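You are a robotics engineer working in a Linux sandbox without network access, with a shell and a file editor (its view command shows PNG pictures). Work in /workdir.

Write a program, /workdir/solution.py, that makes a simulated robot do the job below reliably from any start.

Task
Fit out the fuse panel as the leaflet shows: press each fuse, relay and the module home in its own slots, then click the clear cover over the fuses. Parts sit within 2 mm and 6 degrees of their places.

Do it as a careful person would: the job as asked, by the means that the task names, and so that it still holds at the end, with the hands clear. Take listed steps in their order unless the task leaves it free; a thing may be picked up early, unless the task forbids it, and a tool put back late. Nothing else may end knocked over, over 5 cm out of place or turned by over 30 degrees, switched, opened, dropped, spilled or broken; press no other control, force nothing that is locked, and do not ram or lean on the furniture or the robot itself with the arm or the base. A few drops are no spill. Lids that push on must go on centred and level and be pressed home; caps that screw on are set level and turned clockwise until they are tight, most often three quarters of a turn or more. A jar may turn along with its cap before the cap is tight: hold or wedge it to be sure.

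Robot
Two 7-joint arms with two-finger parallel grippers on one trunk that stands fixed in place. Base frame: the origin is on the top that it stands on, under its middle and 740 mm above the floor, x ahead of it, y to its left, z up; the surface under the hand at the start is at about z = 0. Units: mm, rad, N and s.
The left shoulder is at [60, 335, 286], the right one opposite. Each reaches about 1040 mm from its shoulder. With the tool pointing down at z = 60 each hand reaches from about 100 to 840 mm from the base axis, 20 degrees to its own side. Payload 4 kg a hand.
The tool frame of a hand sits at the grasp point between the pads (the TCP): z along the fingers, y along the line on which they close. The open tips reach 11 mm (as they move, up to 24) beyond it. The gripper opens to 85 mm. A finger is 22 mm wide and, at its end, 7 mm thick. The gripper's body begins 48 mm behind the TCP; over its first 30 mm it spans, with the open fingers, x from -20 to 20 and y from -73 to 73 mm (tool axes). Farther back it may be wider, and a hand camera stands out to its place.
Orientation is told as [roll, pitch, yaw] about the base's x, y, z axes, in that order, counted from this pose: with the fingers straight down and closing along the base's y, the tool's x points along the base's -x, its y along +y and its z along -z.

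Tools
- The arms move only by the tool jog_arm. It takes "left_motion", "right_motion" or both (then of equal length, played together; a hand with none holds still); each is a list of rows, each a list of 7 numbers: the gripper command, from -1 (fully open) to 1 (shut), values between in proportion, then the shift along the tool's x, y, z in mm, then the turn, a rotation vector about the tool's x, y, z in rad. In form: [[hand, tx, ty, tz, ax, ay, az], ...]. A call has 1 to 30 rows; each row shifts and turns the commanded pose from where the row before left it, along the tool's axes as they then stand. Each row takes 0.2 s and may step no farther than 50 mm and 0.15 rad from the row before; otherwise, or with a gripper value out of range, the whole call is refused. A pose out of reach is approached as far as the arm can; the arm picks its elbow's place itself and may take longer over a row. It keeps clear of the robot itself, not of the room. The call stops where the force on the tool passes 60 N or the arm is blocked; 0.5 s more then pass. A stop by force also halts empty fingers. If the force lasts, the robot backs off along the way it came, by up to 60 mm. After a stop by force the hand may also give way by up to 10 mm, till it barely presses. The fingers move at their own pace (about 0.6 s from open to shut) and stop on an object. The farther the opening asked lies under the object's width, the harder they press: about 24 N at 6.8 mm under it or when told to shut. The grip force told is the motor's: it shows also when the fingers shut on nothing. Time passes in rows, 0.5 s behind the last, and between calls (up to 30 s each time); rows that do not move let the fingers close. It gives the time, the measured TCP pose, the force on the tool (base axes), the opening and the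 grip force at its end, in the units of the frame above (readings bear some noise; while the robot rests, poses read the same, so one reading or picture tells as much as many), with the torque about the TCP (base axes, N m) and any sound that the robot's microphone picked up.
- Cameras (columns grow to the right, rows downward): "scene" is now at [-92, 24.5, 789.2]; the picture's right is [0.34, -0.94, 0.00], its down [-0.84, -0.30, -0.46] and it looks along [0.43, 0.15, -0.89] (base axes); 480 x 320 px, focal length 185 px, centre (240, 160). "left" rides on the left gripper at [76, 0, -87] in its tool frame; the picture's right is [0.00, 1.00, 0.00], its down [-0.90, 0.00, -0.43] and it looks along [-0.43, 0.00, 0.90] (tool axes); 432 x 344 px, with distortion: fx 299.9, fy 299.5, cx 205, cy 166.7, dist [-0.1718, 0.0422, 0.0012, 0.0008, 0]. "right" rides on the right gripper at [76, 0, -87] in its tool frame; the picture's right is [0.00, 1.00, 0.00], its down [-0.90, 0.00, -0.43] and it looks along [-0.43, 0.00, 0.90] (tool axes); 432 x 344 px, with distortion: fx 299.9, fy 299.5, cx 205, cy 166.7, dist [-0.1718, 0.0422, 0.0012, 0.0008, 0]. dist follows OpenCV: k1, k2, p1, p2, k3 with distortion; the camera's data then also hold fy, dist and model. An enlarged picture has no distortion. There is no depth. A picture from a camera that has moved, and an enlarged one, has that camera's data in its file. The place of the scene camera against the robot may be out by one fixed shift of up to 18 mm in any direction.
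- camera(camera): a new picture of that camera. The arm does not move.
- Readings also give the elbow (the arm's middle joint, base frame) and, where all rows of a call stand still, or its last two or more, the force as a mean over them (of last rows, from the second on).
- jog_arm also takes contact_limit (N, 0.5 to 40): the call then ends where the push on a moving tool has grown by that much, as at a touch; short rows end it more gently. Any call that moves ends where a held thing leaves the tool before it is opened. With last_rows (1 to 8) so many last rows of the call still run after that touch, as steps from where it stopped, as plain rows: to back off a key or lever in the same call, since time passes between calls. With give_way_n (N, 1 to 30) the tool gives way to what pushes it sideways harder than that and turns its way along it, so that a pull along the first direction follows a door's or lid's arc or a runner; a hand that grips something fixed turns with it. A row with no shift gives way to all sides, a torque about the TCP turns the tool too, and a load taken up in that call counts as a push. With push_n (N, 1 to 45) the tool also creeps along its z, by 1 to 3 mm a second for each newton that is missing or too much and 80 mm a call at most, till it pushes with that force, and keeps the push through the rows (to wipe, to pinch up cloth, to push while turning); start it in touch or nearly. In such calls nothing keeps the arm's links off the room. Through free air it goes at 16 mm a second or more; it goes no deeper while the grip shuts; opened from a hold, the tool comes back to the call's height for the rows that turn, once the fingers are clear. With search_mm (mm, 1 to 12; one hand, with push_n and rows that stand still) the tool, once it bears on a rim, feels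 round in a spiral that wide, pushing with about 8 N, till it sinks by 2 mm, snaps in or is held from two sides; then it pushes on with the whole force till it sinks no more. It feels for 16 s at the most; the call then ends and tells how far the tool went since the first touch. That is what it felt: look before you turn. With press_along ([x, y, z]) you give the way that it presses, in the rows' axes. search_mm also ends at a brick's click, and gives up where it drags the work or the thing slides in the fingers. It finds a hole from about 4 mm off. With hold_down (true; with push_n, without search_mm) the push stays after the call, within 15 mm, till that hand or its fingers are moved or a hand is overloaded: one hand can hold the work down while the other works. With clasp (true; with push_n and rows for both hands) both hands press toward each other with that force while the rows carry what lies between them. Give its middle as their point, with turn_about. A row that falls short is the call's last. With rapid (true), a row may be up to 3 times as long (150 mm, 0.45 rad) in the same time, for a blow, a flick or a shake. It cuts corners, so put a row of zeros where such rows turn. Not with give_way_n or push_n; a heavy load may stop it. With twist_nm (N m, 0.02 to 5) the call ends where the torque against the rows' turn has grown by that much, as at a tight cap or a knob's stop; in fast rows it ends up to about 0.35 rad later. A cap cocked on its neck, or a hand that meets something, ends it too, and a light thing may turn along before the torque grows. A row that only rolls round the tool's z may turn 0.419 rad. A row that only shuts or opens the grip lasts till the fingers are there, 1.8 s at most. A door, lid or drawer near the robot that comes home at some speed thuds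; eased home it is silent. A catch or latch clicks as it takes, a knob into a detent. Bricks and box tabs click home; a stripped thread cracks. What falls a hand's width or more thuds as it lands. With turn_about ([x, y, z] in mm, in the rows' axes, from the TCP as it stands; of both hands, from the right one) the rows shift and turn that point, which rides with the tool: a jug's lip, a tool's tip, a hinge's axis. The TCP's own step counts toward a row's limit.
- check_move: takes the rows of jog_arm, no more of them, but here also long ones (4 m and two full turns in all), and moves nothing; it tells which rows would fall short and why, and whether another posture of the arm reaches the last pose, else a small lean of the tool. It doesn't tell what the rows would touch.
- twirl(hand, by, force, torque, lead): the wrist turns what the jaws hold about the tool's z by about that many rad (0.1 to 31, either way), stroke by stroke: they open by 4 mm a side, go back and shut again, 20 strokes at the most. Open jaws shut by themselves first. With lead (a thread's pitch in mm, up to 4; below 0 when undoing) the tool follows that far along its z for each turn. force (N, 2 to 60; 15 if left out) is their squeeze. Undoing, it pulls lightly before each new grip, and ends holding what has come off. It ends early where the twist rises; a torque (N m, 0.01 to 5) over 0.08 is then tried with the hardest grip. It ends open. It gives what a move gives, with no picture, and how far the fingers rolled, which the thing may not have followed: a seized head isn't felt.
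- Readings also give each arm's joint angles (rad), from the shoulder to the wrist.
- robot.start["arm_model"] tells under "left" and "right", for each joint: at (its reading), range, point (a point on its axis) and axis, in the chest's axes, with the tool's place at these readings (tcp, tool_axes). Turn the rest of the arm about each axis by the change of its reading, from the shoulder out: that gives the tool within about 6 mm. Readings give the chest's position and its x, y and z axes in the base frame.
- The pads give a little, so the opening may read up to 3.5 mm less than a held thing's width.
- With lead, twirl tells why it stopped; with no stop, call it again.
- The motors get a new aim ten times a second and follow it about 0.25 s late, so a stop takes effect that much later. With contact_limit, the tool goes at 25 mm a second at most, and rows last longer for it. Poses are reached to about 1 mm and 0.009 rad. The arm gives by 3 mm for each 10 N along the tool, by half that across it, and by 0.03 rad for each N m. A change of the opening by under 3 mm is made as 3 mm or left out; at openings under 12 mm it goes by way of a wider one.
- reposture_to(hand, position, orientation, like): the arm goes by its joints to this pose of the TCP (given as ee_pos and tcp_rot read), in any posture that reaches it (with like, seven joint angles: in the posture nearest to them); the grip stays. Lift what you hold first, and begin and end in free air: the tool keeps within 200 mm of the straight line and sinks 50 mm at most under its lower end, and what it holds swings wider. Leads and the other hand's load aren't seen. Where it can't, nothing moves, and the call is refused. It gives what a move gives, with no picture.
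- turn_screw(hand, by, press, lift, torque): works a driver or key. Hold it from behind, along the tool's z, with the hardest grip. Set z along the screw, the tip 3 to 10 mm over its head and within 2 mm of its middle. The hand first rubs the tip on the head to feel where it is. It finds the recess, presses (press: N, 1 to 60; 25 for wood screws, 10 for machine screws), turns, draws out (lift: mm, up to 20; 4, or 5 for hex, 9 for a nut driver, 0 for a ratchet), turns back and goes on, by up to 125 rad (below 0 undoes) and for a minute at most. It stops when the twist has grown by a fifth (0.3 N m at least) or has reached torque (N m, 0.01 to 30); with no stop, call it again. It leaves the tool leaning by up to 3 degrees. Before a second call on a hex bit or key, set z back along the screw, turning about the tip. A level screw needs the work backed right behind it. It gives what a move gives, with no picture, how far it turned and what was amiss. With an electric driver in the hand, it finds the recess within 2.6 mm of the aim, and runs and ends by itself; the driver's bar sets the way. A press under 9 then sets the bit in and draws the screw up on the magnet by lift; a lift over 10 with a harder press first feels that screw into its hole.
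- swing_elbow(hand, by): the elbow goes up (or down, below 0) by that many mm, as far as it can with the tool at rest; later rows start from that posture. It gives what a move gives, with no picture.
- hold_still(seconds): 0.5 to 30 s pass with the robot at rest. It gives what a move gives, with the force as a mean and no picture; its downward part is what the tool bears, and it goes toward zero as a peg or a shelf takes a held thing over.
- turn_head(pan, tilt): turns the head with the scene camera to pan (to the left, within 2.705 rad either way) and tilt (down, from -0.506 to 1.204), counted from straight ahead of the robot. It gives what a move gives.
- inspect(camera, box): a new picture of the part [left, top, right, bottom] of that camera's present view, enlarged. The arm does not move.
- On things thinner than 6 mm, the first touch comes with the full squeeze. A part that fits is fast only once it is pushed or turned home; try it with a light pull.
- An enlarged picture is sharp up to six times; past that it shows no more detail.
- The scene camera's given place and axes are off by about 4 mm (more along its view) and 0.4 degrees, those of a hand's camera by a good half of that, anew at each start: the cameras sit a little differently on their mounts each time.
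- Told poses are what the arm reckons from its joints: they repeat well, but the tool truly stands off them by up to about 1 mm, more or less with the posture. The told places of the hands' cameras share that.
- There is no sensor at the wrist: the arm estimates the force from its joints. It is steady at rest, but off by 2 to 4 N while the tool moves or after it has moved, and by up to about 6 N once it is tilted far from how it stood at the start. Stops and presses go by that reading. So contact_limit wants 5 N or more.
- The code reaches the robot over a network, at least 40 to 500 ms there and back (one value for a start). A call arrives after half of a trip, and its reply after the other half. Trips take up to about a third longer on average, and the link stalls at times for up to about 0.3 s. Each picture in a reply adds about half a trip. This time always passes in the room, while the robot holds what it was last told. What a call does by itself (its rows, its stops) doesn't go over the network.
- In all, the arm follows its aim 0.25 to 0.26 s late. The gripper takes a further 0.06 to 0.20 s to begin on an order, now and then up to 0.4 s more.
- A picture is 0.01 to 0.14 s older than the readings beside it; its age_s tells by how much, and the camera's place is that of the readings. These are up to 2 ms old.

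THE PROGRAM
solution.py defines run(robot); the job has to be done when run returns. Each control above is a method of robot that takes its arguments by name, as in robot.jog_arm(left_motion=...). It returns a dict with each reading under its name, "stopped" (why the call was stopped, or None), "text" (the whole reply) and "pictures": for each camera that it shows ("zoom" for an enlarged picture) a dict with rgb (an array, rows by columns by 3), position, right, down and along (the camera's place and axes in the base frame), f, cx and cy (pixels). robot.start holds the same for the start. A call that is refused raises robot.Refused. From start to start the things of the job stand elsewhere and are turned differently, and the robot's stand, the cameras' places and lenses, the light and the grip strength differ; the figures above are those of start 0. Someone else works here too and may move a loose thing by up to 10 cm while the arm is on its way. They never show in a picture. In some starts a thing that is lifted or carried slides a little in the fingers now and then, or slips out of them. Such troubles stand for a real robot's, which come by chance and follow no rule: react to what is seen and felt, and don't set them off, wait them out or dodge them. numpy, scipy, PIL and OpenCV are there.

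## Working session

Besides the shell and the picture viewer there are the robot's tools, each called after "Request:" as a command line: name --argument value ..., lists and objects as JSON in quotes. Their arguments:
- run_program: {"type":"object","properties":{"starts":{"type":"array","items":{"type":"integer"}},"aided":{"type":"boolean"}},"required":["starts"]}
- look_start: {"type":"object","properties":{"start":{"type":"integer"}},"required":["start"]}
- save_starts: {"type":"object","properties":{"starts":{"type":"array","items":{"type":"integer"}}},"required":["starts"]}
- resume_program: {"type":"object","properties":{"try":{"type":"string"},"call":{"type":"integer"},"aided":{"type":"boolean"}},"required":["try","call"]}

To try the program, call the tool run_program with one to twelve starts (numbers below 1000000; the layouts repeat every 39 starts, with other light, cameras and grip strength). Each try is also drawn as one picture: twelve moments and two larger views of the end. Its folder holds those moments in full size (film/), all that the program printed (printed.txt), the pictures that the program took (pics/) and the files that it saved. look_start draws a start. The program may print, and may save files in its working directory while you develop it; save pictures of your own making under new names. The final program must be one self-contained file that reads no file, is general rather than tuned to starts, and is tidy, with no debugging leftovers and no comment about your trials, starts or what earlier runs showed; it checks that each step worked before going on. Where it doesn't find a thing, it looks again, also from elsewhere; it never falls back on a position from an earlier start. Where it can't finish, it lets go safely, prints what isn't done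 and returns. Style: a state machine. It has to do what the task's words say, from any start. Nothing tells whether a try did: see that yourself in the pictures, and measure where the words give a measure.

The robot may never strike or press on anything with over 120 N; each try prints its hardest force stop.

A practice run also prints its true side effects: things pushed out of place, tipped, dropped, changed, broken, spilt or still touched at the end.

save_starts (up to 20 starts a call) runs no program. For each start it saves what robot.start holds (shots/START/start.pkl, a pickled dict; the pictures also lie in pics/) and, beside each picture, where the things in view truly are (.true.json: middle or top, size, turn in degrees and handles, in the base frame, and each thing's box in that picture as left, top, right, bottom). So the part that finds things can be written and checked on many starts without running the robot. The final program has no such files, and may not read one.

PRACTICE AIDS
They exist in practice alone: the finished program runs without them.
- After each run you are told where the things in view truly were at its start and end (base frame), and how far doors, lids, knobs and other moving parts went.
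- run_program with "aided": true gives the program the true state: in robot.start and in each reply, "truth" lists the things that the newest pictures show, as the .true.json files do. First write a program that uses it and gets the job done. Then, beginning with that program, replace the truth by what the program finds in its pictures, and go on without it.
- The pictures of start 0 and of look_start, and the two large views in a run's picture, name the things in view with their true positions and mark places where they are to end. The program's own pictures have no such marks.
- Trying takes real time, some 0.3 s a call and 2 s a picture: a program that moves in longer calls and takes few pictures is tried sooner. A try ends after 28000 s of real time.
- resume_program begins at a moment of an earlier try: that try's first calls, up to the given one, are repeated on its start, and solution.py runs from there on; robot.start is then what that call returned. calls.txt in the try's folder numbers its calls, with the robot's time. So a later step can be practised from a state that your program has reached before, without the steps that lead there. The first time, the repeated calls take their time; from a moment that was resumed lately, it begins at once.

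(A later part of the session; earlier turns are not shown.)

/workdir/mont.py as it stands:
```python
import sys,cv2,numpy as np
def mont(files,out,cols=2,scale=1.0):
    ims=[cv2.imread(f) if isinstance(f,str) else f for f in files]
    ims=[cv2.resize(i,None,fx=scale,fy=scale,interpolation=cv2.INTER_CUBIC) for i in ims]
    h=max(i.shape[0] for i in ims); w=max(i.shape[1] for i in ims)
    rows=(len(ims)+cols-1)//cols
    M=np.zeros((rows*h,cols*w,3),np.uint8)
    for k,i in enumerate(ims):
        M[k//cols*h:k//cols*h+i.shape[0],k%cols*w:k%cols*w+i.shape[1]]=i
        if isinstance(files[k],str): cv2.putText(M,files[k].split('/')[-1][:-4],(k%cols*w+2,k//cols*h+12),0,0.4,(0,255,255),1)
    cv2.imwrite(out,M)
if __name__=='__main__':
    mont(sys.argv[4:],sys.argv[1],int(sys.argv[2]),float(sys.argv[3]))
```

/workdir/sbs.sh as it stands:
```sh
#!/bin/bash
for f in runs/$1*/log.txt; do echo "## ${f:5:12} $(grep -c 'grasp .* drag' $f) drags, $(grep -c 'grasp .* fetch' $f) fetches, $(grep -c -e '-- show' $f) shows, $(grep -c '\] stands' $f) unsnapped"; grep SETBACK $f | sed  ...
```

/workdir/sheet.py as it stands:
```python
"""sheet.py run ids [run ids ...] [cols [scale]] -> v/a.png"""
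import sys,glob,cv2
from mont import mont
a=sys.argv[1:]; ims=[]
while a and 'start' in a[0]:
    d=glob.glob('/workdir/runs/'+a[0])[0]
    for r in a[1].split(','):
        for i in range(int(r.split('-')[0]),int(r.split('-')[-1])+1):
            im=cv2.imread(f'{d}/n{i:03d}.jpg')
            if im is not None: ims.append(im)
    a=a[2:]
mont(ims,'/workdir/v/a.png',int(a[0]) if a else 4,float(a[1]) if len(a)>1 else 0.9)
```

Request:
run_program --starts '[68,69,70,71,73,74,76,77,107,110,202,212]' --aided true

```text
start 68: the program ran to its end; ended at 1522 s after 1147 calls; force stops 0; side effects: none; picture: runs/053_start68/film.png
truly, at the start (base frame, mm): red fuse middle [253.0, 318.0, 5.0], turned 115.0 degrees; orange fuse middle [428.0, 679.0, 2.0], turned -152.0 degrees; green fuse middle [370.0, 700.0, 2.0], turned -13.0 degrees; yellow fuse middle [386.0, 532.0, 2.0], turned 19.0 degrees; blue fuse middle [407.0, 746.0, 2.0], turned -140.0 degrees; purple fuse middle [391.0, 397.0, 2.0], turned -144.0 degrees; black relay middle [158.0, 203.0, 14.0], turned -75.0 degrees; blue relay middle [394.0, 354.0, 14.0], turned 105.0 degrees; black relay middle [310.0, 318.0, 17.0], turned -90.0 degrees; flasher relay middle [150.0, 536.0, 15.0], turned -78.0 degrees; ignition module middle [464.0, 465.0, 12.0], turned 91.0 degrees; fuse cover middle [128.0, 648.0, 18.0], turned -97.0 degrees; input shaft middle [442.0, -25.0, 59.0], turned -90.0 degrees; output shaft middle [442.0, -79.0, 59.0], turned -90.0 degrees; red banded input gear middle [312.0, 48.0, 10.0], turned -90.0 degrees; yellow banded input gear middle [357.0, -17.0, 10.0], turned -90.0 degrees
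truly, at the end (base frame, mm): red fuse middle [260.0, 510.0, 32.0], turned -90.0 degrees; orange fuse middle [260.0, 483.0, 32.0], turned -90.0 degrees; green fuse middle [260.0, 456.0, 32.0], turned 90.0 degrees; yellow fuse middle [234.0, 510.0, 32.0], turned -90.0 degrees; blue fuse middle [234.0, 483.0, 32.0], turned -90.0 degrees; purple fuse middle [234.0, 456.0, 32.0], turned 90.0 degrees; black relay middle [307.0, 510.0, 30.0], turned -90.0 degrees; blue relay middle [307.0, 464.0, 30.0], turned -90.0 degrees; black relay middle [307.0, 418.0, 30.0], turned -90.0 degrees; flasher relay middle [307.0, 368.0, 34.0], turned -90.0 degrees; ignition module middle [249.0, 382.0, 39.0], turned -90.0 degrees; fuse cover middle [245.0, 483.0, 40.0], turned 90.0 degrees; yellow banded output gear middle [272.0, -512.0, 10.0], turned -90.0 degrees; fuse holder middle [268.0, 633.0, 7.0], turned -90.0 degrees; white banded output gear middle [372.0, -417.0, 10.0], turned -90.0 degrees; blue banded output gear middle [267.0, -407.0, 10.0], turned -90.0 degrees
The fuse panel is fitted out.

start 69: the program ran to its end; ended at 2503 s after 1502 calls; force stops 0; side effects: none; picture: runs/053_start69/film.png
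truly, at the start (base frame, mm): red fuse middle [383.0, 128.0, 2.0], turned 166.0 degrees; yellow fuse middle [370.0, 37.0, 2.0], turned -81.0 degrees; blue fuse middle [427.0, 313.0, 2.0], turned 72.0 degrees; black relay middle [431.0, 44.0, 14.0], turned 104.0 degrees; blue relay middle [101.0, -82.0, 14.0], turned -131.0 degrees; black relay middle [438.0, -56.0, 14.0], turned 85.0 degrees; flasher relay middle [257.0, -25.0, 26.0], turned -74.0 degrees; ignition module middle [416.0, 219.0, 12.0], turned 49.0 degrees; fuse cover middle [393.0, 446.0, 18.0], turned 74.0 degrees; fuse panel leaflet middle [604.0, 173.0, 133.0], turned -91.0 degrees; ignition holder middle [377.0, -52.0, 7.0], turned -90.0 degrees; fuse holder middle [268.0, 333.0, 7.0], turned -90.0 degrees; relay holder middle [236.0, -62.0, 7.0], turned -74.0 degrees; red banded input gear middle [312.0, -252.0, 10.0], turned -90.0 degrees; input shaft middle [442.0, -325.0, 59.0], turned -90.0 degrees; yellow banded input gear middle [357.0, -317.0, 10.0], turned -90.0 degrees
truly, at the end (base frame, mm): red fuse middle [260.0, 210.0, 32.0], turned 90.0 degrees; orange fuse middle [260.0, 183.0, 32.0], turned 90.0 degrees; yellow fuse middle [234.0, 210.0, 32.0], turned 90.0 degrees; blue fuse middle [234.0, 183.0, 32.0], turned 90.0 degrees; black relay middle [307.0, 210.0, 30.0], turned -90.0 degrees; blue relay middle [307.0, 164.0, 30.0], turned -90.0 degrees; black relay middle [307.0, 118.0, 30.0], turned -90.0 degrees; flasher relay middle [307.0, 68.0, 34.0], turned -91.0 degrees; ignition module middle [249.0, 82.0, 39.0], turned -90.0 degrees; fuse cover middle [245.0, 183.0, 40.0], turned 90.0 degrees; output shaft middle [442.0, -379.0, 59.0], turned -90.0 degrees; blue banded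 output gear middle [267.0, -707.0, 10.0], turned -90.0 degrees; large knurled nut middle [432.0, -467.0, 8.0], turned 180.0 degrees; white banded output gear middle [372.0, -717.0, 10.0], turned -90.0 degrees; ball bearing middle [347.0, -397.0, 5.0], turned -90.0 degrees; ball bearing middle [272.0, -397.0, 5.0], turned -90.0 degrees
The fuse panel is fitted out.

start 70: the program ran to its end; ended at 1172 s after 773 calls; force stops 0; side effects: none; picture: runs/053_start70/film.png
truly, at the start (base frame, mm): red fuse middle [341.0, -5.0, 2.0], turned -118.0 degrees; orange fuse middle [260.0, 205.0, 6.0], turned -134.0 degrees; green fuse middle [340.0, 206.0, 2.0], turned -180.0 degrees; yellow fuse middle [361.0, 189.0, 2.0], turned -7.0 degrees; purple fuse middle [397.0, 225.0, 2.0], turned -60.0 degrees; black relay middle [376.0, 78.0, 14.0], turned -133.0 degrees; blue relay middle [333.0, -199.0, 14.0], turned 48.0 degrees; black relay middle [147.0, -259.0, 14.0], turned 153.0 degrees; flasher relay middle [11.0, 101.0, 15.0], turned -153.0 degrees; ignition module middle [257.0, -224.0, 12.0], turned -16.0 degrees; fuse cover middle [362.0, 371.0, 18.0], turned 165.0 degrees; fuse panel leaflet middle [560.0, 33.0, 133.0], turned -94.0 degrees; ignition holder middle [327.0, -102.0, 7.0], turned -90.0 degrees; relay holder middle [214.0, -112.0, 7.0], turned -90.0 degrees; fuse holder middle [218.0, 283.0, 7.0], turned -90.0 degrees; red banded input gear middle [262.0, -302.0, 10.0], turned -90.0 degrees
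truly, at the end (base frame, mm): red fuse middle [210.0, 160.0, 32.0], turned 90.0 degrees; orange fuse middle [210.0, 133.0, 32.0], turned -90.0 degrees; green fuse middle [210.0, 106.0, 32.0], turned 90.0 degrees; yellow fuse middle [184.0, 160.0, 32.0], turned 90.0 degrees; blue fuse middle [184.0, 133.0, 32.0], turned 90.0 degrees; purple fuse middle [184.0, 106.0, 32.0], turned 90.0 degrees; black relay middle [257.0, 160.0, 30.0], turned -90.0 degrees; blue relay middle [257.0, 114.0, 30.0], turned -90.0 degrees; black relay middle [257.0, 68.0, 30.0], turned -90.0 degrees; flasher relay middle [257.0, 18.0, 34.0], turned -90.0 degrees; ignition module middle [199.0, 32.0, 39.0], turned -90.0 degrees; fuse cover middle [195.0, 133.0, 40.0], turned 90.0 degrees; output shaft middle [392.0, -429.0, 59.0], turned -90.0 degrees; large knurled nut middle [382.0, -517.0, 8.0], turned 180.0 degrees; input shaft middle [392.0, -375.0, 59.0], turned -90.0 degrees; ball bearing middle [297.0, -447.0, 5.0], turned -90.0 degrees
The fuse panel is fitted out.

start 71: the program ran to its end; ended at 1409 s after 1009 calls; force stops 0; side effects: none; picture: runs/053_start71/film.png
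truly, at the start (base frame, mm): orange fuse middle [354.0, 575.0, 2.0], turned 62.0 degrees; green fuse middle [393.0, 612.0, 2.0], turned 163.0 degrees; blue fuse middle [451.0, 632.0, 2.0], turned -117.0 degrees; purple fuse middle [464.0, 563.0, 2.0], turned 34.0 degrees; black relay middle [442.0, 185.0, 14.0], turned 3.0 degrees; blue relay middle [132.0, 128.0, 14.0], turned -12.0 degrees; black relay middle [409.0, 346.0, 14.0], turned -31.0 degrees; ignition module middle [416.0, 427.0, 12.0], turned -107.0 degrees; fuse cover middle [194.0, 756.0, 18.0], turned 115.0 degrees; fuse panel leaflet middle [610.0, 483.0, 133.0], turned -92.0 degrees; input shaft middle [442.0, -25.0, 59.0], turned -90.0 degrees; output shaft middle [442.0, -79.0, 59.0], turned -90.0 degrees; yellow banded input gear middle [357.0, -17.0, 10.0], turned -90.0 degrees; shaft block middle [442.0, -52.0, 12.0], turned -90.0 degrees; red banded input gear middle [312.0, 48.0, 10.0], turned -90.0 degrees; blue banded input gear middle [267.0, -22.0, 10.0], turned -90.0 degrees
truly, at the end (base frame, mm): orange fuse middle [260.0, 483.0, 32.0], turned -90.0 degrees; green fuse middle [260.0, 456.0, 32.0], turned 90.0 degrees; blue fuse middle [234.0, 483.0, 32.0], turned -90.0 degrees; purple fuse middle [234.0, 456.0, 32.0], turned 90.0 degrees; black relay middle [307.0, 510.0, 30.0], turned -91.0 degrees; blue relay middle [307.0, 464.0, 30.0], turned -89.0 degrees; black relay middle [307.0, 418.0, 30.0], turned -90.0 degrees; flasher relay middle [307.0, 368.0, 34.0], turned -90.0 degrees; ignition module middle [249.0, 382.0, 39.0], turned -90.0 degrees; fuse cover middle [245.0, 483.0, 40.0], turned -90.0 degrees; fuse holder middle [268.0, 633.0, 7.0], turned -90.0 degrees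; yellow banded output gear middle [272.0, -512.0, 10.0], turned -90.0 degrees; white banded output gear middle [372.0, -417.0, 10.0], turned -90.0 degrees; blue banded output gear middle [267.0, -407.0, 10.0], turned -90.0 degrees; bearing plate middle [462.0, -436.0, 6.0], turned -90.0 degrees; fuse panel leaflet middle [610.0, 483.0, 133.0], turned -92.0 degrees
The fuse panel is fitted out.

start 73: the program ran to its end; ended at 1891 s after 1273 calls; force stops 0; side effects: none; picture: runs/053_start73/film.png
truly, at the start (base frame, mm): red fuse middle [121.0, 634.0, 2.0], turned -115.0 degrees; orange fuse middle [431.0, 480.0, 2.0], turned 133.0 degrees; yellow fuse middle [399.0, 687.0, 2.0], turned -136.0 degrees; blue fuse middle [365.0, 639.0, 2.0], turned 104.0 degrees; purple fuse middle [203.0, 548.0, 5.0], turned -8.0 degrees; black relay middle [430.0, 153.0, 14.0], turned -96.0 degrees; black relay middle [368.0, 453.0, 14.0], turned 170.0 degrees; flasher relay middle [459.0, 268.0, 15.0], turned 122.0 degrees; ignition module middle [420.0, 354.0, 12.0], turned 69.0 degrees; fuse cover middle [483.0, 624.0, 18.0], turned -95.0 degrees; input shaft middle [442.0, -25.0, 59.0], turned -90.0 degrees; output shaft middle [442.0, -79.0, 59.0], turned -90.0 degrees; red banded input gear middle [312.0, 48.0, 10.0], turned -90.0 degrees; yellow banded input gear middle [357.0, -17.0, 10.0], turned -90.0 degrees; shaft block middle [442.0, -52.0, 12.0], turned -90.0 degrees; blue banded input gear middle [267.0, -22.0, 10.0], turned -90.0 degrees
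truly, at the end (base frame, mm): red fuse middle [260.0, 510.0, 32.0], turned -90.0 degrees; orange fuse middle [260.0, 483.0, 32.0], turned -90.0 degrees; green fuse middle [260.0, 456.0, 32.0], turned 90.0 degrees; yellow fuse middle [234.0, 510.0, 32.0], turned -90.0 degrees; blue fuse middle [234.0, 483.0, 32.0], turned -90.0 degrees; purple fuse middle [234.0, 456.0, 32.0], turned 90.0 degrees; black relay middle [307.0, 510.0, 30.0], turned -90.0 degrees; blue relay middle [307.0, 464.0, 30.0], turned -91.0 degrees; black relay middle [307.0, 418.0, 30.0], turned -90.0 degrees; flasher relay middle [307.0, 368.0, 34.0], turned -89.0 degrees; ignition module middle [249.0, 382.0, 39.0], turned -90.0 degrees; fuse cover middle [245.0, 483.0, 40.0], turned 90.0 degrees; fuse holder middle [268.0, 633.0, 7.0], turned -90.0 degrees; yellow banded output gear middle [272.0, -512.0, 10.0], turned -90.0 degrees; white banded output gear middle [372.0, -417.0, 10.0], turned -90.0 degrees; blue banded output gear middle [267.0, -407.0, 10.0], turned -90.0 degrees
The fuse panel is fitted out.

start 74: the program ran to its end; ended at 1093 s after 819 calls; force stops 0; side effects: none; picture: runs/053_start74/film.png
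truly, at the start (base frame, mm): orange fuse middle [445.0, 56.0, 2.0], turned -130.0 degrees; green fuse middle [431.0, 131.0, 2.0], turned 55.0 degrees; yellow fuse middle [359.0, 218.0, 2.0], turned -139.0 degrees; black relay middle [113.0, -213.0, 14.0], turned 135.0 degrees; blue relay middle [80.0, 43.0, 14.0], turned 28.0 degrees; black relay middle [371.0, 27.0, 14.0], turned 42.0 degrees; flasher relay middle [213.0, -246.0, 15.0], turned -85.0 degrees; ignition module middle [327.0, -205.0, 12.0], turned -102.0 degrees; fuse cover middle [384.0, 310.0, 18.0], turned 36.0 degrees; fuse panel leaflet middle [585.0, 47.0, 133.0], turned -91.0 degrees; input shaft middle [392.0, -375.0, 59.0], turned -90.0 degrees; output shaft middle [392.0, -429.0, 59.0], turned -90.0 degrees; shaft block middle [392.0, -402.0, 12.0], turned -90.0 degrees; yellow banded input gear middle [307.0, -367.0, 10.0], turned -90.0 degrees; red banded input gear middle [262.0, -302.0, 10.0], turned -90.0 degrees; ignition holder middle [327.0, -102.0, 7.0], turned -90.0 degrees
truly, at the end (base frame, mm): red fuse middle [210.0, 160.0, 32.0], turned 90.0 degrees; orange fuse middle [210.0, 133.0, 32.0], turned 90.0 degrees; green fuse middle [210.0, 106.0, 32.0], turned 90.0 degrees; yellow fuse middle [184.0, 160.0, 32.0], turned 90.0 degrees; blue fuse middle [184.0, 133.0, 32.0], turned 90.0 degrees; black relay middle [257.0, 68.0, 30.0], turned -90.0 degrees; blue relay middle [257.0, 114.0, 30.0], turned -90.0 degrees; black relay middle [257.0, 160.0, 30.0], turned -90.0 degrees; flasher relay middle [257.0, 18.0, 34.0], turned -90.0 degrees; ignition module middle [199.0, 32.0, 39.0], turned -90.0 degrees; fuse cover middle [195.0, 133.0, 40.0], turned -90.0 degrees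; output shaft middle [392.0, -429.0, 59.0], turned -90.0 degrees; large knurled nut middle [382.0, -517.0, 8.0], turned 180.0 degrees; input shaft middle [392.0, -375.0, 59.0], turned -90.0 degrees; ball bearing middle [297.0, -447.0, 5.0], turned -90.0 degrees; ball bearing middle [222.0, -447.0, 5.0], turned -90.0 degrees
The fuse panel is fitted out.

start 76: the program ran to its end; ended at 1091 s after 761 calls; force stops 0; side effects: none; picture: runs/053_start76/film.png
truly, at the start (base frame, mm): red fuse middle [421.0, 346.0, 2.0], turned -174.0 degrees; green fuse middle [479.0, 504.0, 2.0], turned -18.0 degrees; blue fuse middle [379.0, 256.0, 2.0], turned -72.0 degrees; purple fuse middle [419.0, 316.0, 2.0], turned -66.0 degrees; black relay middle [387.0, 132.0, 14.0], turned -1.0 degrees; blue relay middle [82.0, 113.0, 14.0], turned 142.0 degrees; black relay middle [139.0, 65.0, 14.0], turned 96.0 degrees; flasher relay middle [458.0, 277.0, 15.0], turned 44.0 degrees; ignition module middle [467.0, 134.0, 12.0], turned 101.0 degrees; fuse cover middle [315.0, 555.0, 18.0], turned 32.0 degrees; ignition holder middle [377.0, 48.0, 7.0], turned -90.0 degrees; relay holder middle [264.0, 38.0, 7.0], turned -90.0 degrees; red banded input gear middle [312.0, -152.0, 10.0], turned -90.0 degrees; input shaft middle [442.0, -225.0, 59.0], turned -90.0 degrees; fuse holder middle [268.0, 433.0, 7.0], turned -90.0 degrees; fuse panel leaflet middle [621.0, 208.0, 133.0], turned -90.0 degrees
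truly, at the end (base frame, mm): red fuse middle [260.0, 310.0, 32.0], turned 90.0 degrees; orange fuse middle [260.0, 283.0, 32.0], turned -90.0 degrees; green fuse middle [260.0, 256.0, 32.0], turned 90.0 degrees; blue fuse middle [234.0, 283.0, 32.0], turned 90.0 degrees; purple fuse middle [234.0, 256.0, 32.0], turned 90.0 degrees; black relay middle [307.0, 218.0, 30.0], turned -91.0 degrees; blue relay middle [307.0, 264.0, 30.0], turned -90.0 degrees; black relay middle [307.0, 310.0, 30.0], turned -90.0 degrees; flasher relay middle [307.0, 168.0, 34.0], turned -90.0 degrees; ignition module middle [249.0, 182.0, 39.0], turned -90.0 degrees; fuse cover middle [245.0, 283.0, 40.0], turned -90.0 degrees; blue banded output gear middle [267.0, -607.0, 10.0], turned -90.0 degrees; white banded output gear middle [372.0, -617.0, 10.0], turned -90.0 degrees; fuse holder middle [268.0, 433.0, 7.0], turned -90.0 degrees; yellow banded output gear middle [272.0, -712.0, 10.0], turned -90.0 degrees; bearing plate middle [462.0, -636.0, 6.0], turned -90.0 degrees
The fuse panel is fitted out.

start 77: the program ran to its end; ended at 1673 s after 1089 calls; force stops 0; side effects: none; picture: runs/053_start77/film.png
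truly, at the start (base frame, mm): red fuse middle [467.0, 322.0, 2.0], turned 12.0 degrees; orange fuse middle [373.0, 672.0, 2.0], turned -160.0 degrees; green fuse middle [123.0, 693.0, 2.0], turned 77.0 degrees; yellow fuse middle [427.0, 469.0, 2.0], turned -4.0 degrees; blue fuse middle [198.0, 415.0, 2.0], turned -52.0 degrees; purple fuse middle [86.0, 515.0, 2.0], turned 103.0 degrees; black relay middle [221.0, 116.0, 14.0], turned 161.0 degrees; blue relay middle [414.0, 343.0, 14.0], turned 84.0 degrees; black relay middle [173.0, 251.0, 14.0], turned -117.0 degrees; flasher relay middle [146.0, 603.0, 15.0], turned -105.0 degrees; ignition module middle [93.0, 132.0, 12.0], turned -165.0 degrees; fuse cover middle [225.0, 754.0, 18.0], turned -50.0 degrees; input shaft middle [442.0, -25.0, 59.0], turned -90.0 degrees; output shaft middle [442.0, -79.0, 59.0], turned -90.0 degrees; yellow banded input gear middle [357.0, -17.0, 10.0], turned -90.0 degrees; red banded input gear middle [312.0, 48.0, 10.0], turned -90.0 degrees
truly, at the end (base frame, mm): orange fuse middle [260.0, 483.0, 32.0], turned 90.0 degrees; green fuse middle [260.0, 456.0, 32.0], turned 90.0 degrees; yellow fuse middle [234.0, 510.0, 32.0], turned -90.0 degrees; blue fuse middle [234.0, 483.0, 32.0], turned -90.0 degrees; purple fuse middle [234.0, 456.0, 32.0], turned 90.0 degrees; black relay middle [307.0, 510.0, 30.0], turned -90.0 degrees; blue relay middle [307.0, 464.0, 30.0], turned -91.0 degrees; black relay middle [307.0, 418.0, 30.0], turned -90.0 degrees; flasher relay middle [307.0, 368.0, 34.0], turned -90.0 degrees; ignition module middle [249.0, 382.0, 39.0], turned -90.0 degrees; fuse cover middle [245.0, 483.0, 40.0], turned -90.0 degrees; yellow banded output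 gear middle [272.0, -512.0, 10.0], turned -90.0 degrees; fuse holder middle [268.0, 633.0, 7.0], turned -90.0 degrees; white banded output gear middle [372.0, -417.0, 10.0], turned -90.0 degrees; blue banded output gear middle [267.0, -407.0, 10.0], turned -90.0 degrees; bearing plate middle [462.0, -436.0, 6.0], turned -90.0 degrees
The fuse panel is fitted out.

start 107: the program ran to its end; ended at 2117 s after 1374 calls; force stops 0; side effects: none; picture: runs/053_start107/film.png
truly, at the start (base frame, mm): red fuse middle [253.0, 318.0, 5.0], turned 115.0 degrees; orange fuse middle [428.0, 679.0, 2.0], turned -152.0 degrees; green fuse middle [370.0, 700.0, 2.0], turned -13.0 degrees; yellow fuse middle [386.0, 532.0, 2.0], turned 19.0 degrees; blue fuse middle [407.0, 746.0, 2.0], turned -140.0 degrees; purple fuse middle [391.0, 397.0, 2.0], turned -144.0 degrees; black relay middle [158.0, 203.0, 14.0], turned -75.0 degrees; blue relay middle [394.0, 354.0, 14.0], turned 105.0 degrees; black relay middle [310.0, 318.0, 17.0], turned -90.0 degrees; flasher relay middle [150.0, 536.0, 15.0], turned -78.0 degrees; ignition module middle [464.0, 465.0, 12.0], turned 91.0 degrees; fuse cover middle [128.0, 648.0, 18.0], turned -97.0 degrees; input shaft middle [442.0, -25.0, 59.0], turned -90.0 degrees; output shaft middle [442.0, -79.0, 59.0], turned -90.0 degrees; fuse holder middle [268.0, 633.0, 7.0], turned -90.0 degrees; yellow banded input gear middle [357.0, -17.0, 10.0], turned -90.0 degrees
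truly, at the end (base frame, mm): orange fuse middle [260.0, 483.0, 32.0], turned -90.0 degrees; green fuse middle [260.0, 456.0, 32.0], turned 90.0 degrees; yellow fuse middle [234.0, 510.0, 32.0], turned -90.0 degrees; blue fuse middle [234.0, 483.0, 32.0], turned -90.0 degrees; purple fuse middle [234.0, 456.0, 32.0], turned 90.0 degrees; black relay middle [307.0, 510.0, 30.0], turned -90.0 degrees; blue relay middle [307.0, 464.0, 30.0], turned -90.0 degrees; black relay middle [307.0, 418.0, 30.0], turned -90.0 degrees; flasher relay middle [307.0, 368.0, 34.0], turned -90.0 degrees; ignition module middle [249.0, 382.0, 39.0], turned -90.0 degrees; fuse cover middle [245.0, 483.0, 40.0], turned 90.0 degrees; yellow banded output gear middle [272.0, -512.0, 10.0], turned -90.0 degrees; fuse holder middle [268.0, 633.0, 7.0], turned -90.0 degrees; white banded output gear middle [372.0, -417.0, 10.0], turned -90.0 degrees; blue banded output gear middle [267.0, -407.0, 10.0], turned -90.0 degrees; bearing plate middle [462.0, -436.0, 6.0], turned -90.0 degrees
The fuse panel is fitted out.

start 110: the program ran to its end; ended at 1332 s after 945 calls; force stops 0; side effects: none; picture: runs/053_start110/film.png
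truly, at the start (base frame, mm): red fuse middle [121.0, 629.0, 2.0], turned -46.0 degrees; green fuse middle [393.0, 612.0, 2.0], turned 163.0 degrees; yellow fuse middle [155.0, 514.0, 2.0], turned -168.0 degrees; blue fuse middle [451.0, 632.0, 2.0], turned -117.0 degrees; black relay middle [442.0, 185.0, 14.0], turned 3.0 degrees; blue relay middle [132.0, 128.0, 14.0], turned -12.0 degrees; black relay middle [409.0, 346.0, 14.0], turned -31.0 degrees; flasher relay middle [187.0, 429.0, 15.0], turned 158.0 degrees; ignition module middle [416.0, 427.0, 12.0], turned -107.0 degrees; fuse cover middle [194.0, 756.0, 18.0], turned 115.0 degrees; input shaft middle [442.0, -25.0, 59.0], turned -90.0 degrees; output shaft middle [442.0, -79.0, 59.0], turned -90.0 degrees; shaft block middle [442.0, -52.0, 12.0], turned -90.0 degrees; yellow banded input gear middle [357.0, -17.0, 10.0], turned -90.0 degrees; red banded input gear middle [312.0, 48.0, 10.0], turned -90.0 degrees; ignition holder middle [377.0, 248.0, 7.0], turned -90.0 degrees
truly, at the end (base frame, mm): red fuse middle [260.0, 510.0, 32.0], turned -90.0 degrees; orange fuse middle [260.0, 483.0, 32.0], turned -90.0 degrees; green fuse middle [260.0, 456.0, 32.0], turned 90.0 degrees; yellow fuse middle [234.0, 510.0, 32.0], turned -90.0 degrees; blue fuse middle [234.0, 483.0, 32.0], turned -90.0 degrees; black relay middle [307.0, 510.0, 30.0], turned -90.0 degrees; blue relay middle [307.0, 464.0, 30.0], turned -90.0 degrees; black relay middle [307.0, 418.0, 30.0], turned -90.0 degrees; flasher relay middle [307.0, 368.0, 34.0], turned -90.0 degrees; ignition module middle [249.0, 382.0, 39.0], turned -90.0 degrees; fuse cover middle [245.0, 483.0, 40.0], turned 90.0 degrees; fuse holder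 middle [268.0, 633.0, 7.0], turned -90.0 degrees; yellow banded output gear middle [272.0, -512.0, 10.0], turned -90.0 degrees; white banded output gear middle [372.0, -417.0, 10.0], turned -90.0 degrees; blue banded output gear middle [267.0, -407.0, 10.0], turned -90.0 degrees; bearing plate middle [462.0, -436.0, 6.0], turned -90.0 degrees
The fuse panel is fitted out.

start 202: the program ran to its end; ended at 1180 s after 887 calls; force stops 0; side effects: none; picture: runs/053_start202/film.png
truly, at the start (base frame, mm): orange fuse middle [367.0, -267.0, 2.0], turned -171.0 degrees; black relay middle [83.0, -219.0, 14.0], turned -76.0 degrees; blue relay middle [406.0, -223.0, 14.0], turned 90.0 degrees; black relay middle [311.0, -219.0, 14.0], turned 22.0 degrees; flasher relay middle [304.0, -286.0, 15.0], turned -151.0 degrees; ignition module middle [314.0, -401.0, 31.0], turned -86.0 degrees; fuse cover middle [371.0, 114.0, 18.0], turned 19.0 degrees; fuse panel leaflet middle [571.0, -190.0, 133.0], turned -89.0 degrees; input shaft middle [392.0, -675.0, 59.0], turned -90.0 degrees; ignition holder middle [314.0, -401.0, 7.0], turned -86.0 degrees; output shaft middle [392.0, -729.0, 59.0], turned -90.0 degrees; red banded input gear middle [262.0, -602.0, 10.0], turned -90.0 degrees; yellow banded input gear middle [307.0, -667.0, 10.0], turned -90.0 degrees; relay holder middle [214.0, -412.0, 7.0], turned -90.0 degrees; shaft block middle [392.0, -702.0, 12.0], turned -90.0 degrees; blue banded input gear middle [217.0, -672.0, 10.0], turned -90.0 degrees
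truly, at the end (base frame, mm): red fuse middle [210.0, -140.0, 32.0], turned 90.0 degrees; orange fuse middle [210.0, -167.0, 32.0], turned 90.0 degrees; blue fuse middle [184.0, -167.0, 32.0], turned 90.0 degrees; black relay middle [257.0, -232.0, 30.0], turned -90.0 degrees; blue relay middle [257.0, -186.0, 30.0], turned -91.0 degrees; black relay middle [257.0, -140.0, 30.0], turned -90.0 degrees; flasher relay middle [257.0, -282.0, 34.0], turned -89.0 degrees; ignition module middle [199.0, -268.0, 39.0], turned -90.0 degrees; fuse cover middle [195.0, -167.0, 40.0], turned 90.0 degrees; input shaft middle [392.0, -675.0, 59.0], turned -90.0 degrees; output shaft middle [392.0, -729.0, 59.0], turned -90.0 degrees; red banded input gear middle [262.0, -602.0, 10.0], turned -90.0 degrees; yellow banded input gear middle [307.0, -667.0, 10.0], turned -90.0 degrees; red scrap tray middle [215.0, 505.0, 13.0], turned -90.0 degrees; blue banded input gear middle [217.0, -672.0, 10.0], turned -90.0 degrees; shaft block middle [392.0, -702.0, 12.0], turned -90.0 degrees
The fuse panel is fitted out.

start 212: the program ran to its end; ended at 1154 s after 811 calls; force stops 0; side effects: none; picture: runs/053_start212/film.png
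truly, at the start (base frame, mm): red fuse middle [134.0, 164.0, 2.0], turned 61.0 degrees; orange fuse middle [401.0, 104.0, 2.0], turned 59.0 degrees; yellow fuse middle [418.0, 382.0, 2.0], turned 75.0 degrees; black relay middle [383.0, 33.0, 14.0], turned -154.0 degrees; blue relay middle [364.0, -179.0, 14.0], turned -120.0 degrees; black relay middle [188.0, 62.0, 15.0], turned -169.0 degrees; flasher relay middle [496.0, 114.0, 15.0], turned -19.0 degrees; ignition module middle [476.0, -25.0, 12.0], turned 83.0 degrees; fuse cover middle [453.0, 204.0, 18.0], turned -92.0 degrees; ignition holder middle [377.0, -52.0, 7.0], turned -90.0 degrees; relay holder middle [264.0, -62.0, 7.0], turned -90.0 degrees; fuse holder middle [268.0, 333.0, 7.0], turned -90.0 degrees; fuse panel leaflet middle [630.0, 186.0, 133.0], turned -89.0 degrees; red banded input gear middle [312.0, -252.0, 10.0], turned -90.0 degrees
truly, at the end (base frame, mm): red fuse middle [260.0, 210.0, 32.0], turned -90.0 degrees; orange fuse middle [260.0, 183.0, 32.0], turned 90.0 degrees; yellow fuse middle [234.0, 210.0, 32.0], turned 90.0 degrees; blue fuse middle [234.0, 183.0, 32.0], turned 90.0 degrees; black relay middle [307.0, 210.0, 30.0], turned -90.0 degrees; blue relay middle [307.0, 164.0, 30.0], turned -90.0 degrees; black relay middle [307.0, 118.0, 30.0], turned -90.0 degrees; flasher relay middle [307.0, 68.0, 34.0], turned -90.0 degrees; ignition module middle [249.0, 82.0, 39.0], turned -90.0 degrees; fuse cover middle [245.0, 183.0, 40.0], turned 90.0 degrees; output shaft middle [442.0, -379.0, 59.0], turned -90.0 degrees; blue banded output gear middle [267.0, -707.0, 10.0], turned -90.0 degrees; large knurled nut middle [432.0, -467.0, 8.0], turned 180.0 degrees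; white banded output gear middle [372.0, -717.0, 10.0], turned -90.0 degrees; ball bearing middle [347.0, -397.0, 5.0], turned -90.0 degrees; ball bearing middle [272.0, -397.0, 5.0], turned -90.0 degrees
The fuse panel is fitted out.
```

```bash
cd /workdir; ./sbs.sh 053 | uniq -f1 -c | cut -c1-150 | sed 's/the \(left\|right\) hand did not get where it was sent (stopped in row [0-9]* (\(left\|right\) hand): the held.*/DROP/' | awk '{$1=$1};1'
```

```text
1 ## 053_start107 5 drags, 17 fetches, 1 shows, 0 unsnapped
2 [775] black relay pick the part is no longer there
1 ## 053_start110 0 drags, 13 fetches, 1 shows, 0 unsnapped
1 ## 053_start202 2 drags, 5 fetches, 2 shows, 0 unsnapped
1 [306] blue fuse pick the part is no longer there
1 ## 053_start212 0 drags, 3 fetches, 1 shows, 0 unsnapped
1 [360] purple fuse pick the part is no longer there
1 ## 053_start68/ 4 drags, 14 fetches, 1 shows, 0 unsnapped
1 [92] red fuse look_round the right hand did not get where it was sent (stopped in row 4 (left hand): the arm was blocked (arm near the other
1 [98] red fuse seek the right hand did not get where it was sent (None)
1 [787] black relay put_down the right DROP@15
1 [916] ignition module hand_over the right DROP@29
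1 ## 053_start69/ 0 drags, 2 fetches, 11 shows, 9 unsnapped
1 [264] green fuse measure the part can't be made out in the fingers
1 [651] blue relay measure the part can't be made out in the fingers
1 [790] black relay measure the part can't be made out in the fingers
4 [1217] flasher relay measure the part can't be made out in the fingers
1 [1362] flasher relay approach it found no way there; nothing moved
1 [1395] flasher relay plug it found no way there; nothing moved
1 ## 053_start70/ 1 drags, 5 fetches, 1 shows, 0 unsnapped
1 ## 053_start71/ 0 drags, 13 fetches, 1 shows, 0 unsnapped
1 ## 053_start73/ 23 drags, 12 fetches, 1 shows, 0 unsnapped
1 [491] green fuse pick the part is no longer there
1 ## 053_start74/ 1 drags, 3 fetches, 1 shows, 0 unsnapped
1 [236] green fuse hand_over the left DROP@12
1 [344] blue fuse pick the part is no longer there
1 [616] black relay hand_over the part has turned in the fingers
1 ## 053_start76/ 1 drags, 3 fetches, 2 shows, 1 unsnapped
1 [262] yellow fuse pick the fingers met something
1 ## 053_start77/ 1 drags, 13 fetches, 3 shows, 0 unsnapped
1 [135] red fuse show the left DROP@10
1 [229] orange fuse put_down the left DROP@5
1 [310] green fuse pick the part is no longer there
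1 [330] green fuse hand_over the left DROP@12
1 [351] green fuse hand_over the left DROP@4
1 [792] black relay hand_over the part has turned in the fingers
1 [950] flasher relay pick the part did not come up with the hand
1 [1038] fuse cover show the left DROP@6
```

```bash
cd /workdir && head -8 runs/053_start69/log.txt | cut -c1-150; grep -n "taker pads\|giver pads\|held \|off \|stands\|SETBACK\|=====" runs/053_start69/log.txt | sed -n 1,44p | cut -d: -f2- | cut -c1-150
```

```text
[0] -- prepare
[7] left [-0.22  1.55 -1.42 -0.01 -0.05 -0.02]
[14] right [-1.81 -0.34  6.05  0.02 -0.03  0.06]
[14] -- find_panel
[17] scene panel #0 s=0.83 k=0.77 [273.5  140.59  -4.47  -0.04   0.14   0.23]
[19] sheet #1 s=0.77 k=0.00 [506.67 179.04  -0.32  -0.43   0.45  -1.18]
[22] panel #2 s=0.78 k=0.79 [273.6  137.3    0.36  -0.05  -0.01  -0.14]
[22] -- survey
[94] ===== red fuse (LAMP 10)
[110] held left red [356.15   0.7  112.  ] #37 s=0.87 k=0.85 [-0.85  0.06 -1.55  0.05 -0.31  0.02]
[115] taker pads #38 s=0.81 k=0.00 [-3.62 -0.15 -0.34  0.    0.01 -0.03]
[115] giver pads #39 s=0.42 k=0.00 [-0.58  0.47  1.86  0.   -0.    0.01]
[115] held left red [357.18   0.73 116.  ] #40 s=0.81 k=0.82 [ 0.75  0.02  0.59  0.01 -0.29 -0.04]
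[121] taker pads #41 s=0.64 k=0.00 [-3.64  0.14  0.28  0.   -0.    0.  ]
[121] held right red [357.11   0.72 116.  ] #42 s=0.77 k=0.79 [ 0.12  0.14  0.98 -0.25 -0.05 -0.03]
[133] off [ 0.16  0.2   8.95 -0.4  -0.35 -0.18] 6.16 [ 1.25  0.86  0.06  1.32 -0.05  0.96  0.39]
[143] ===== orange fuse (DIAL 5)
[169] ===== orange fuse (DIAL 5)
[182] held left orange [ 25.81   0.68 137.  ] #53 s=0.88 k=0.85 [-0.9   0.05 -0.6   0.04 -0.67  0.01]
[187] taker pads #54 s=0.50 k=0.00 [-1.6   0.28  0.62 -0.    0.   -0.01]
[187] giver pads #55 s=0.34 k=0.00 [-0.06  1.    1.44  0.03  0.   -0.09]
[187] held left orange [ 25.81   0.71 131.  ] #56 s=0.74 k=0.79 [ 2.62  0.04  1.89 -0.02 -1.96 -0.03]
[193] taker pads #57 s=0.69 k=0.00 [-4.08  0.58  1.34 -0.   -0.03  0.01]
[193] held right orange [27.43  0.83 84.  ] #58 s=0.78 k=0.82 [-0.11  3.74  1.2  -0.53  0.05  0.07]
[205] off [-0.06 -0.12  8.39  0.03  0.1   0.1 ] 6.87 [ 1.37  0.81  0.32  1.47 -0.3   0.9   0.61]
[215] ===== green fuse (MAIN 30)
[228] held right green [139.62   0.63  82.  ] #65 s=0.87 k=0.83 [-1.85 -0.05 -0.92  0.01 -1.17  0.02]
[233] taker pads #66 s=0.43 k=0.00 [ 1.73  0.71 -1.59 -0.    0.    0.  ]
[233] giver pads #67 s=0.30 k=0.00 [-0.7  -0.34  1.94 -0.01 -0.   -0.  ]
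[233] held right grey/green [136.72   0.68  90.  ] #68 s=0.69 k=0.80 [-1.09 -0.   -0.82  0.    1.2   0.02]
[239] taker pads #69 s=0.40 k=0.00 [ 1.86  0.41 -0.84  0.   -0.01 -0.  ]
[239] held left green/orange [135.27   0.67  82.  ] #70 s=0.52 k=0.60 [-0.    0.08  3.28  2.58  0.   -0.01]
[251] off [ 0.14 -0.07  9.37  0.07 -0.04 -0.19] 8.09 [ 0.35  0.42 -0.4   2.43  0.42  0.32  0.46]
[256] stands #76 s=0.49 k=0.40 [ 0.34  0.06 12.11 -0.28 -0.67  0.13]
[264] taker pads #77 s=0.47 k=0.00 [ 1.98  0.43 -0.93  0.   -0.01 -0.  ]
[264] held left grey/green [108.39   0.7   44.  ] #78 s=0.34 k=0.42 [0.01 0.49 3.91 2.79 0.   0.02]
[264] SETBACK green fuse (MAIN 30) measure the part can't be made out in the fingers
[284] ===== green fuse (MAIN 30)
[297] held left green [142.37   0.6   98.  ] #85 s=0.86 k=0.84 [-0.89  0.04 -1.3   0.03 -0.29  0.01]
[302] taker pads #86 s=0.55 k=0.00 [-1.32  0.2   0.39  0.    0.01 -0.01]
[302] giver pads #87 s=0.34 k=0.00 [ 0.94  0.6  -1.23  0.02 -0.   -0.06]
[302] held left green [139.29   0.64  88.  ] #88 s=0.72 k=0.75 [ 2.94  0.03  2.17  0.03 -2.51 -0.  ]
[308] taker pads #89 s=0.69 k=0.00 [-3.81  0.51  1.18 -0.   -0.02  0.  ]
[308] held right green [138.06   0.62  75.5 ] #90 s=0.81 k=0.83 [-0.09  4.57  0.33 -0.35  0.05  0.06]
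[320] off [ 0.12  0.32  9.43 -0.01  0.06  0.01] 5.96 [ 1.33  0.76  0.28  1.56 -0.26  0.84  0.6 ]
[330] ===== yellow fuse (FAN 20)
[345] held left yellow [ 47.55   0.72 147.  ] #97 s=0.87 k=0.84 [-0.82  0.03 -0.94 -0.03 -1.68 -0.04]
[350] taker pads #98 s=0.48 k=0.00 [-2.05  0.29  0.63 -0.    0.   -0.  ]
[350] giver pads #99 s=0.35 k=0.00 [ 0.07  0.77  0.85  0.02  0.   -0.06]
[350] held left yellow [ 46.79   0.76 143.  ] #100 s=0.73 k=0.78 [ 2.09  0.04  1.53 -0.02 -1.2  -0.07]
[356] taker pads #101 s=0.69 k=0.00 [-4.07  0.84  1.93 -0.   -0.04  0.01]
[356] held right yellow [45.7   0.86 87.5 ] #102 s=0.79 k=0.84 [-0.14  4.8   1.25 -0.36  0.06  0.07]
```

```bash
cd /workdir && grep "=====\|drag \[\|FOUND fuse\|SETBACK" runs/053_start73/log.txt | awk '/=====/{s=$3; next} {print s, $0}' | grep -v "^ " | cut -c1-95 | sed 's/\[[ 0-9.]*\] p=[0-9.-]*//' | head -64
```

```text
red [99] FOUND fuse red  [246.  98.   3.] #22 s=0.88 k=0.85 [242.5
orange [173] FOUND fuse orange  [245.  96.   3.] #39 s=0.88 k=0.86
green [264] drag [ 5.74 13.86  0.  ]
green [271] FOUND fuse green  [204. 435.   7.] #66 s=0.69 k=0.71 [
green [294] drag [ 0. 15.  0.]
green [301] FOUND fuse green  [204. 435.   7.] #77 s=0.71 k=0.74 [
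green [321] drag [ -0. -15.   0.]
green [328] FOUND fuse green  [204. 435.   7.] #85 s=0.72 k=0.68 [
green [372] drag [ 0. 30.  0.]
green [379] FOUND fuse green  [204. 435.   7.] #103 s=0.71 k=0.74 
green [423] drag [-42.1  101.63   0.  ]
green [431] FOUND fuse green  [204. 435.   7.] #121 s=0.71 k=0.77 [20
green [441] drag [-34.44  83.15   0.  ]
green [449] FOUND fuse green  [201. 467.   5.] #126 s=0.81 k=0.84 
green [491] SETBACK green fuse (MAIN 30) pick the part is no longer there
green [497] FOUND fuse green  [202. 466.   5.] #145 s=0.74 k=0.77 
green [507] drag [-31.82  31.82   0.  ]
green [514] FOUND fuse green  [198. 464.   3.] #150 s=0.85 k=0.88 
green [527] drag [-28.28  28.28   0.  ]
green [534] FOUND fuse green  [169. 490.   3.] #158 s=0.82 k=0.88 
green [560] FOUND fuse green  [246.  96.   3.] #165 s=0.89 k=0.85 
yellow [584] FOUND fuse yellow  [346. 117.   3.] #170 s=0.87 k=0.8
blue [657] FOUND fuse blue  [346. 117.   3.] #187 s=0.77 k=0.71 [3
purple [718] drag [-27.72  11.48   0.  ]
purple [725] FOUND fuse purple  [199. 548.   3.] #204 s=0.82 k=0.9
purple [734] drag [-23.1    9.57   0.  ]
purple [741] FOUND fuse purple  [178. 558.   3.] #208 s=0.81 k=0.9
```

```bash
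cd /workdir && python sheet.py 053_start69 54,55,57,58,66,69,70,76,78 3 1.0
```

```text
(no output)
```

View /workdir/v/a.png

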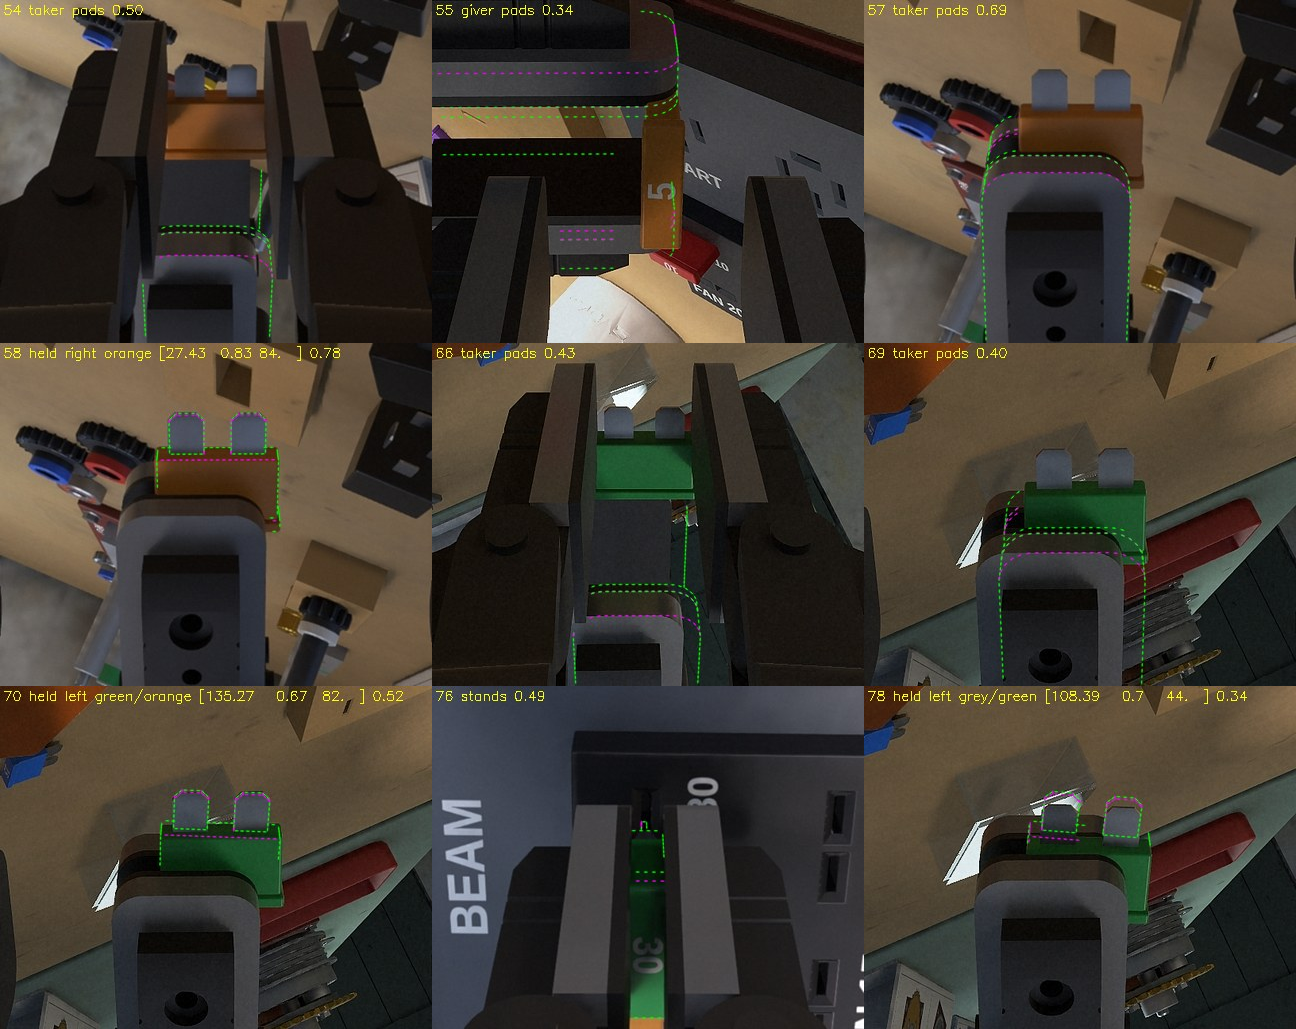

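```bash
cd /workdir && sed -n 1,110p src/50_hand.py
```

```text
# --------------------------------------------------------------------------------------------------------- one hand

WRIST_LENGTH, ARM_LENGTH = 309.5, 722.0
JOINT_STIFFNESS = np.array([1.2e6] * 4 + [3e5] * 3)


class Setback(Exception):
    """A step did not work; the state machine decides how to go on."""


class Hand:
    """One arm with its gripper and camera."""

    def __init__(self, robot, readings, name):
        self.robot, self.readings, self.name = robot, readings, name
        self.side = 1 if name == "left" else -1
        self.shoulder = np.array([60.0, 335.0 * self.side, 286.0])
        self.lens = robot.start["pictures"][name]
        self.mount = CAMERA_MOUNT
        self.asked_opening = 85.0
        self.sighted = None
        self.heard = []
        self.rest = pointing_down(self.shoulder + (250, 230 * self.side, 60), 0.7 * self.side)

    @property
    def pose(self):
        """The tool's pose. A picture's camera data tell it more exactly than the readings do."""
        if self.sighted is not None:
            return self.sighted
        axes = Rotation.from_euler("xyz", self.readings[self.name + "_tcp_rot"]).as_matrix()
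        return pose(self.readings[self.name + "_ee_pos"], axes * (-1, 1, -1))

    @property
    def joints(self):
        return np.array(self.readings[self.name + "_joint angles"])

    @property
    def opening(self):
        return self.readings[self.name + "_grip_width"]

    @property
    def shape(self):
        return hand_shape(round(self.opening, 1))

    @property
    def looks(self):
        return pad_shape(round(self.opening, 1))

    @property
    def is_holding(self):
        return self.asked_opening == 0 and self.opening > 2.5

    @property
    def snapped(self):
        return self.heard[-1:] in (["snap"], ["click"])

    @property
    def give(self):
        """How far, and which way, the tool yields to each newton that pushes it up."""
        model, bent, joints = self.robot.start["arm_model"][self.name], np.eye(4), []
        for angle, at, point, axis in zip(self.joints, model["at"], np.array(model["point"]), model["axis"]):
            joints.append((apply(bent, point), bent[:3, :3] @ axis))
            bent = bent @ pose(point) @ turn(axis, angle - at) @ pose(-point)
        levers = np.array([np.cross(axis, apply(bent, model["tcp"]) - point) for point, axis in joints])
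        return levers.T @ (levers[:, 2] / JOINT_STIFFNESS) + 0.16 * (Z + self.pose[2, 2] * self.pose[:3, 2])

    def motion(self, rows):
        grip = 1 - 2 * self.asked_opening / 85
        return {self.name + "_motion": [[grip] + [float(value) for value in row] for row in rows]}

    def jog(self, rows, **options):
        """Plays the rows and tells why they were stopped, if they were."""
        for first in range(0, len(rows), 30):
            reply = self.robot.jog_arm(**self.motion(rows[first:first + 30]), **options)
            self.readings.update(reply)
            self.sighted = None
            self.heard += re.findall(r"snap|click|pop", "".join(re.findall(r"heard:.*", reply["text"])))
            if reply["stopped"]:
                return reply["stopped"]
        return None

    def grip(self, opening):
        self.asked_opening = float(np.clip(opening, 0, 85))
        self.jog([np.zeros(6)])

    def move(self, *goals, pace=45.0, **options):
        """Goes through the poses on straight lines, `pace` mm a row at most."""
        return self.jog(rows_through(subdivided([self.pose, *goals], pace)), **options)

    def set_down(self):
        """Lowers what the hand holds till it touches, and lets go."""
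        self.move(shift(z=-self.pose[2, 3]) @ self.pose, pace=2.5, contact_limit=6)
        self.grip(self.opening + 12)
        self.move(self.pose @ shift(z=-45), pace=10)

    def press(self, home, stall, forces):
        """Pushes the tool down to `home` against a resistance that begins `stall` mm above it, with one force after
        the other till something snaps, and eases off. The arm's give is made up for, so that the push is straight."""
        give, aim = self.give, self.pose
        path = [shift(z=stall) @ home, pose(Z * stall - give * 12) @ home]
        for force in forces:
            path.append(pose(-give * force) @ home)
            stopped = self.jog(rows_through(subdivided([aim, *path], 3.0)))
            if stopped:
                raise Setback(f"the push was stopped ({stopped})")
            aim, path = path[-1], []
            log("push", force, vec(inverse(home) @ self.pose)[:3] * (1, 1, -1), self.force, self.heard)
            if self.snapped:
```

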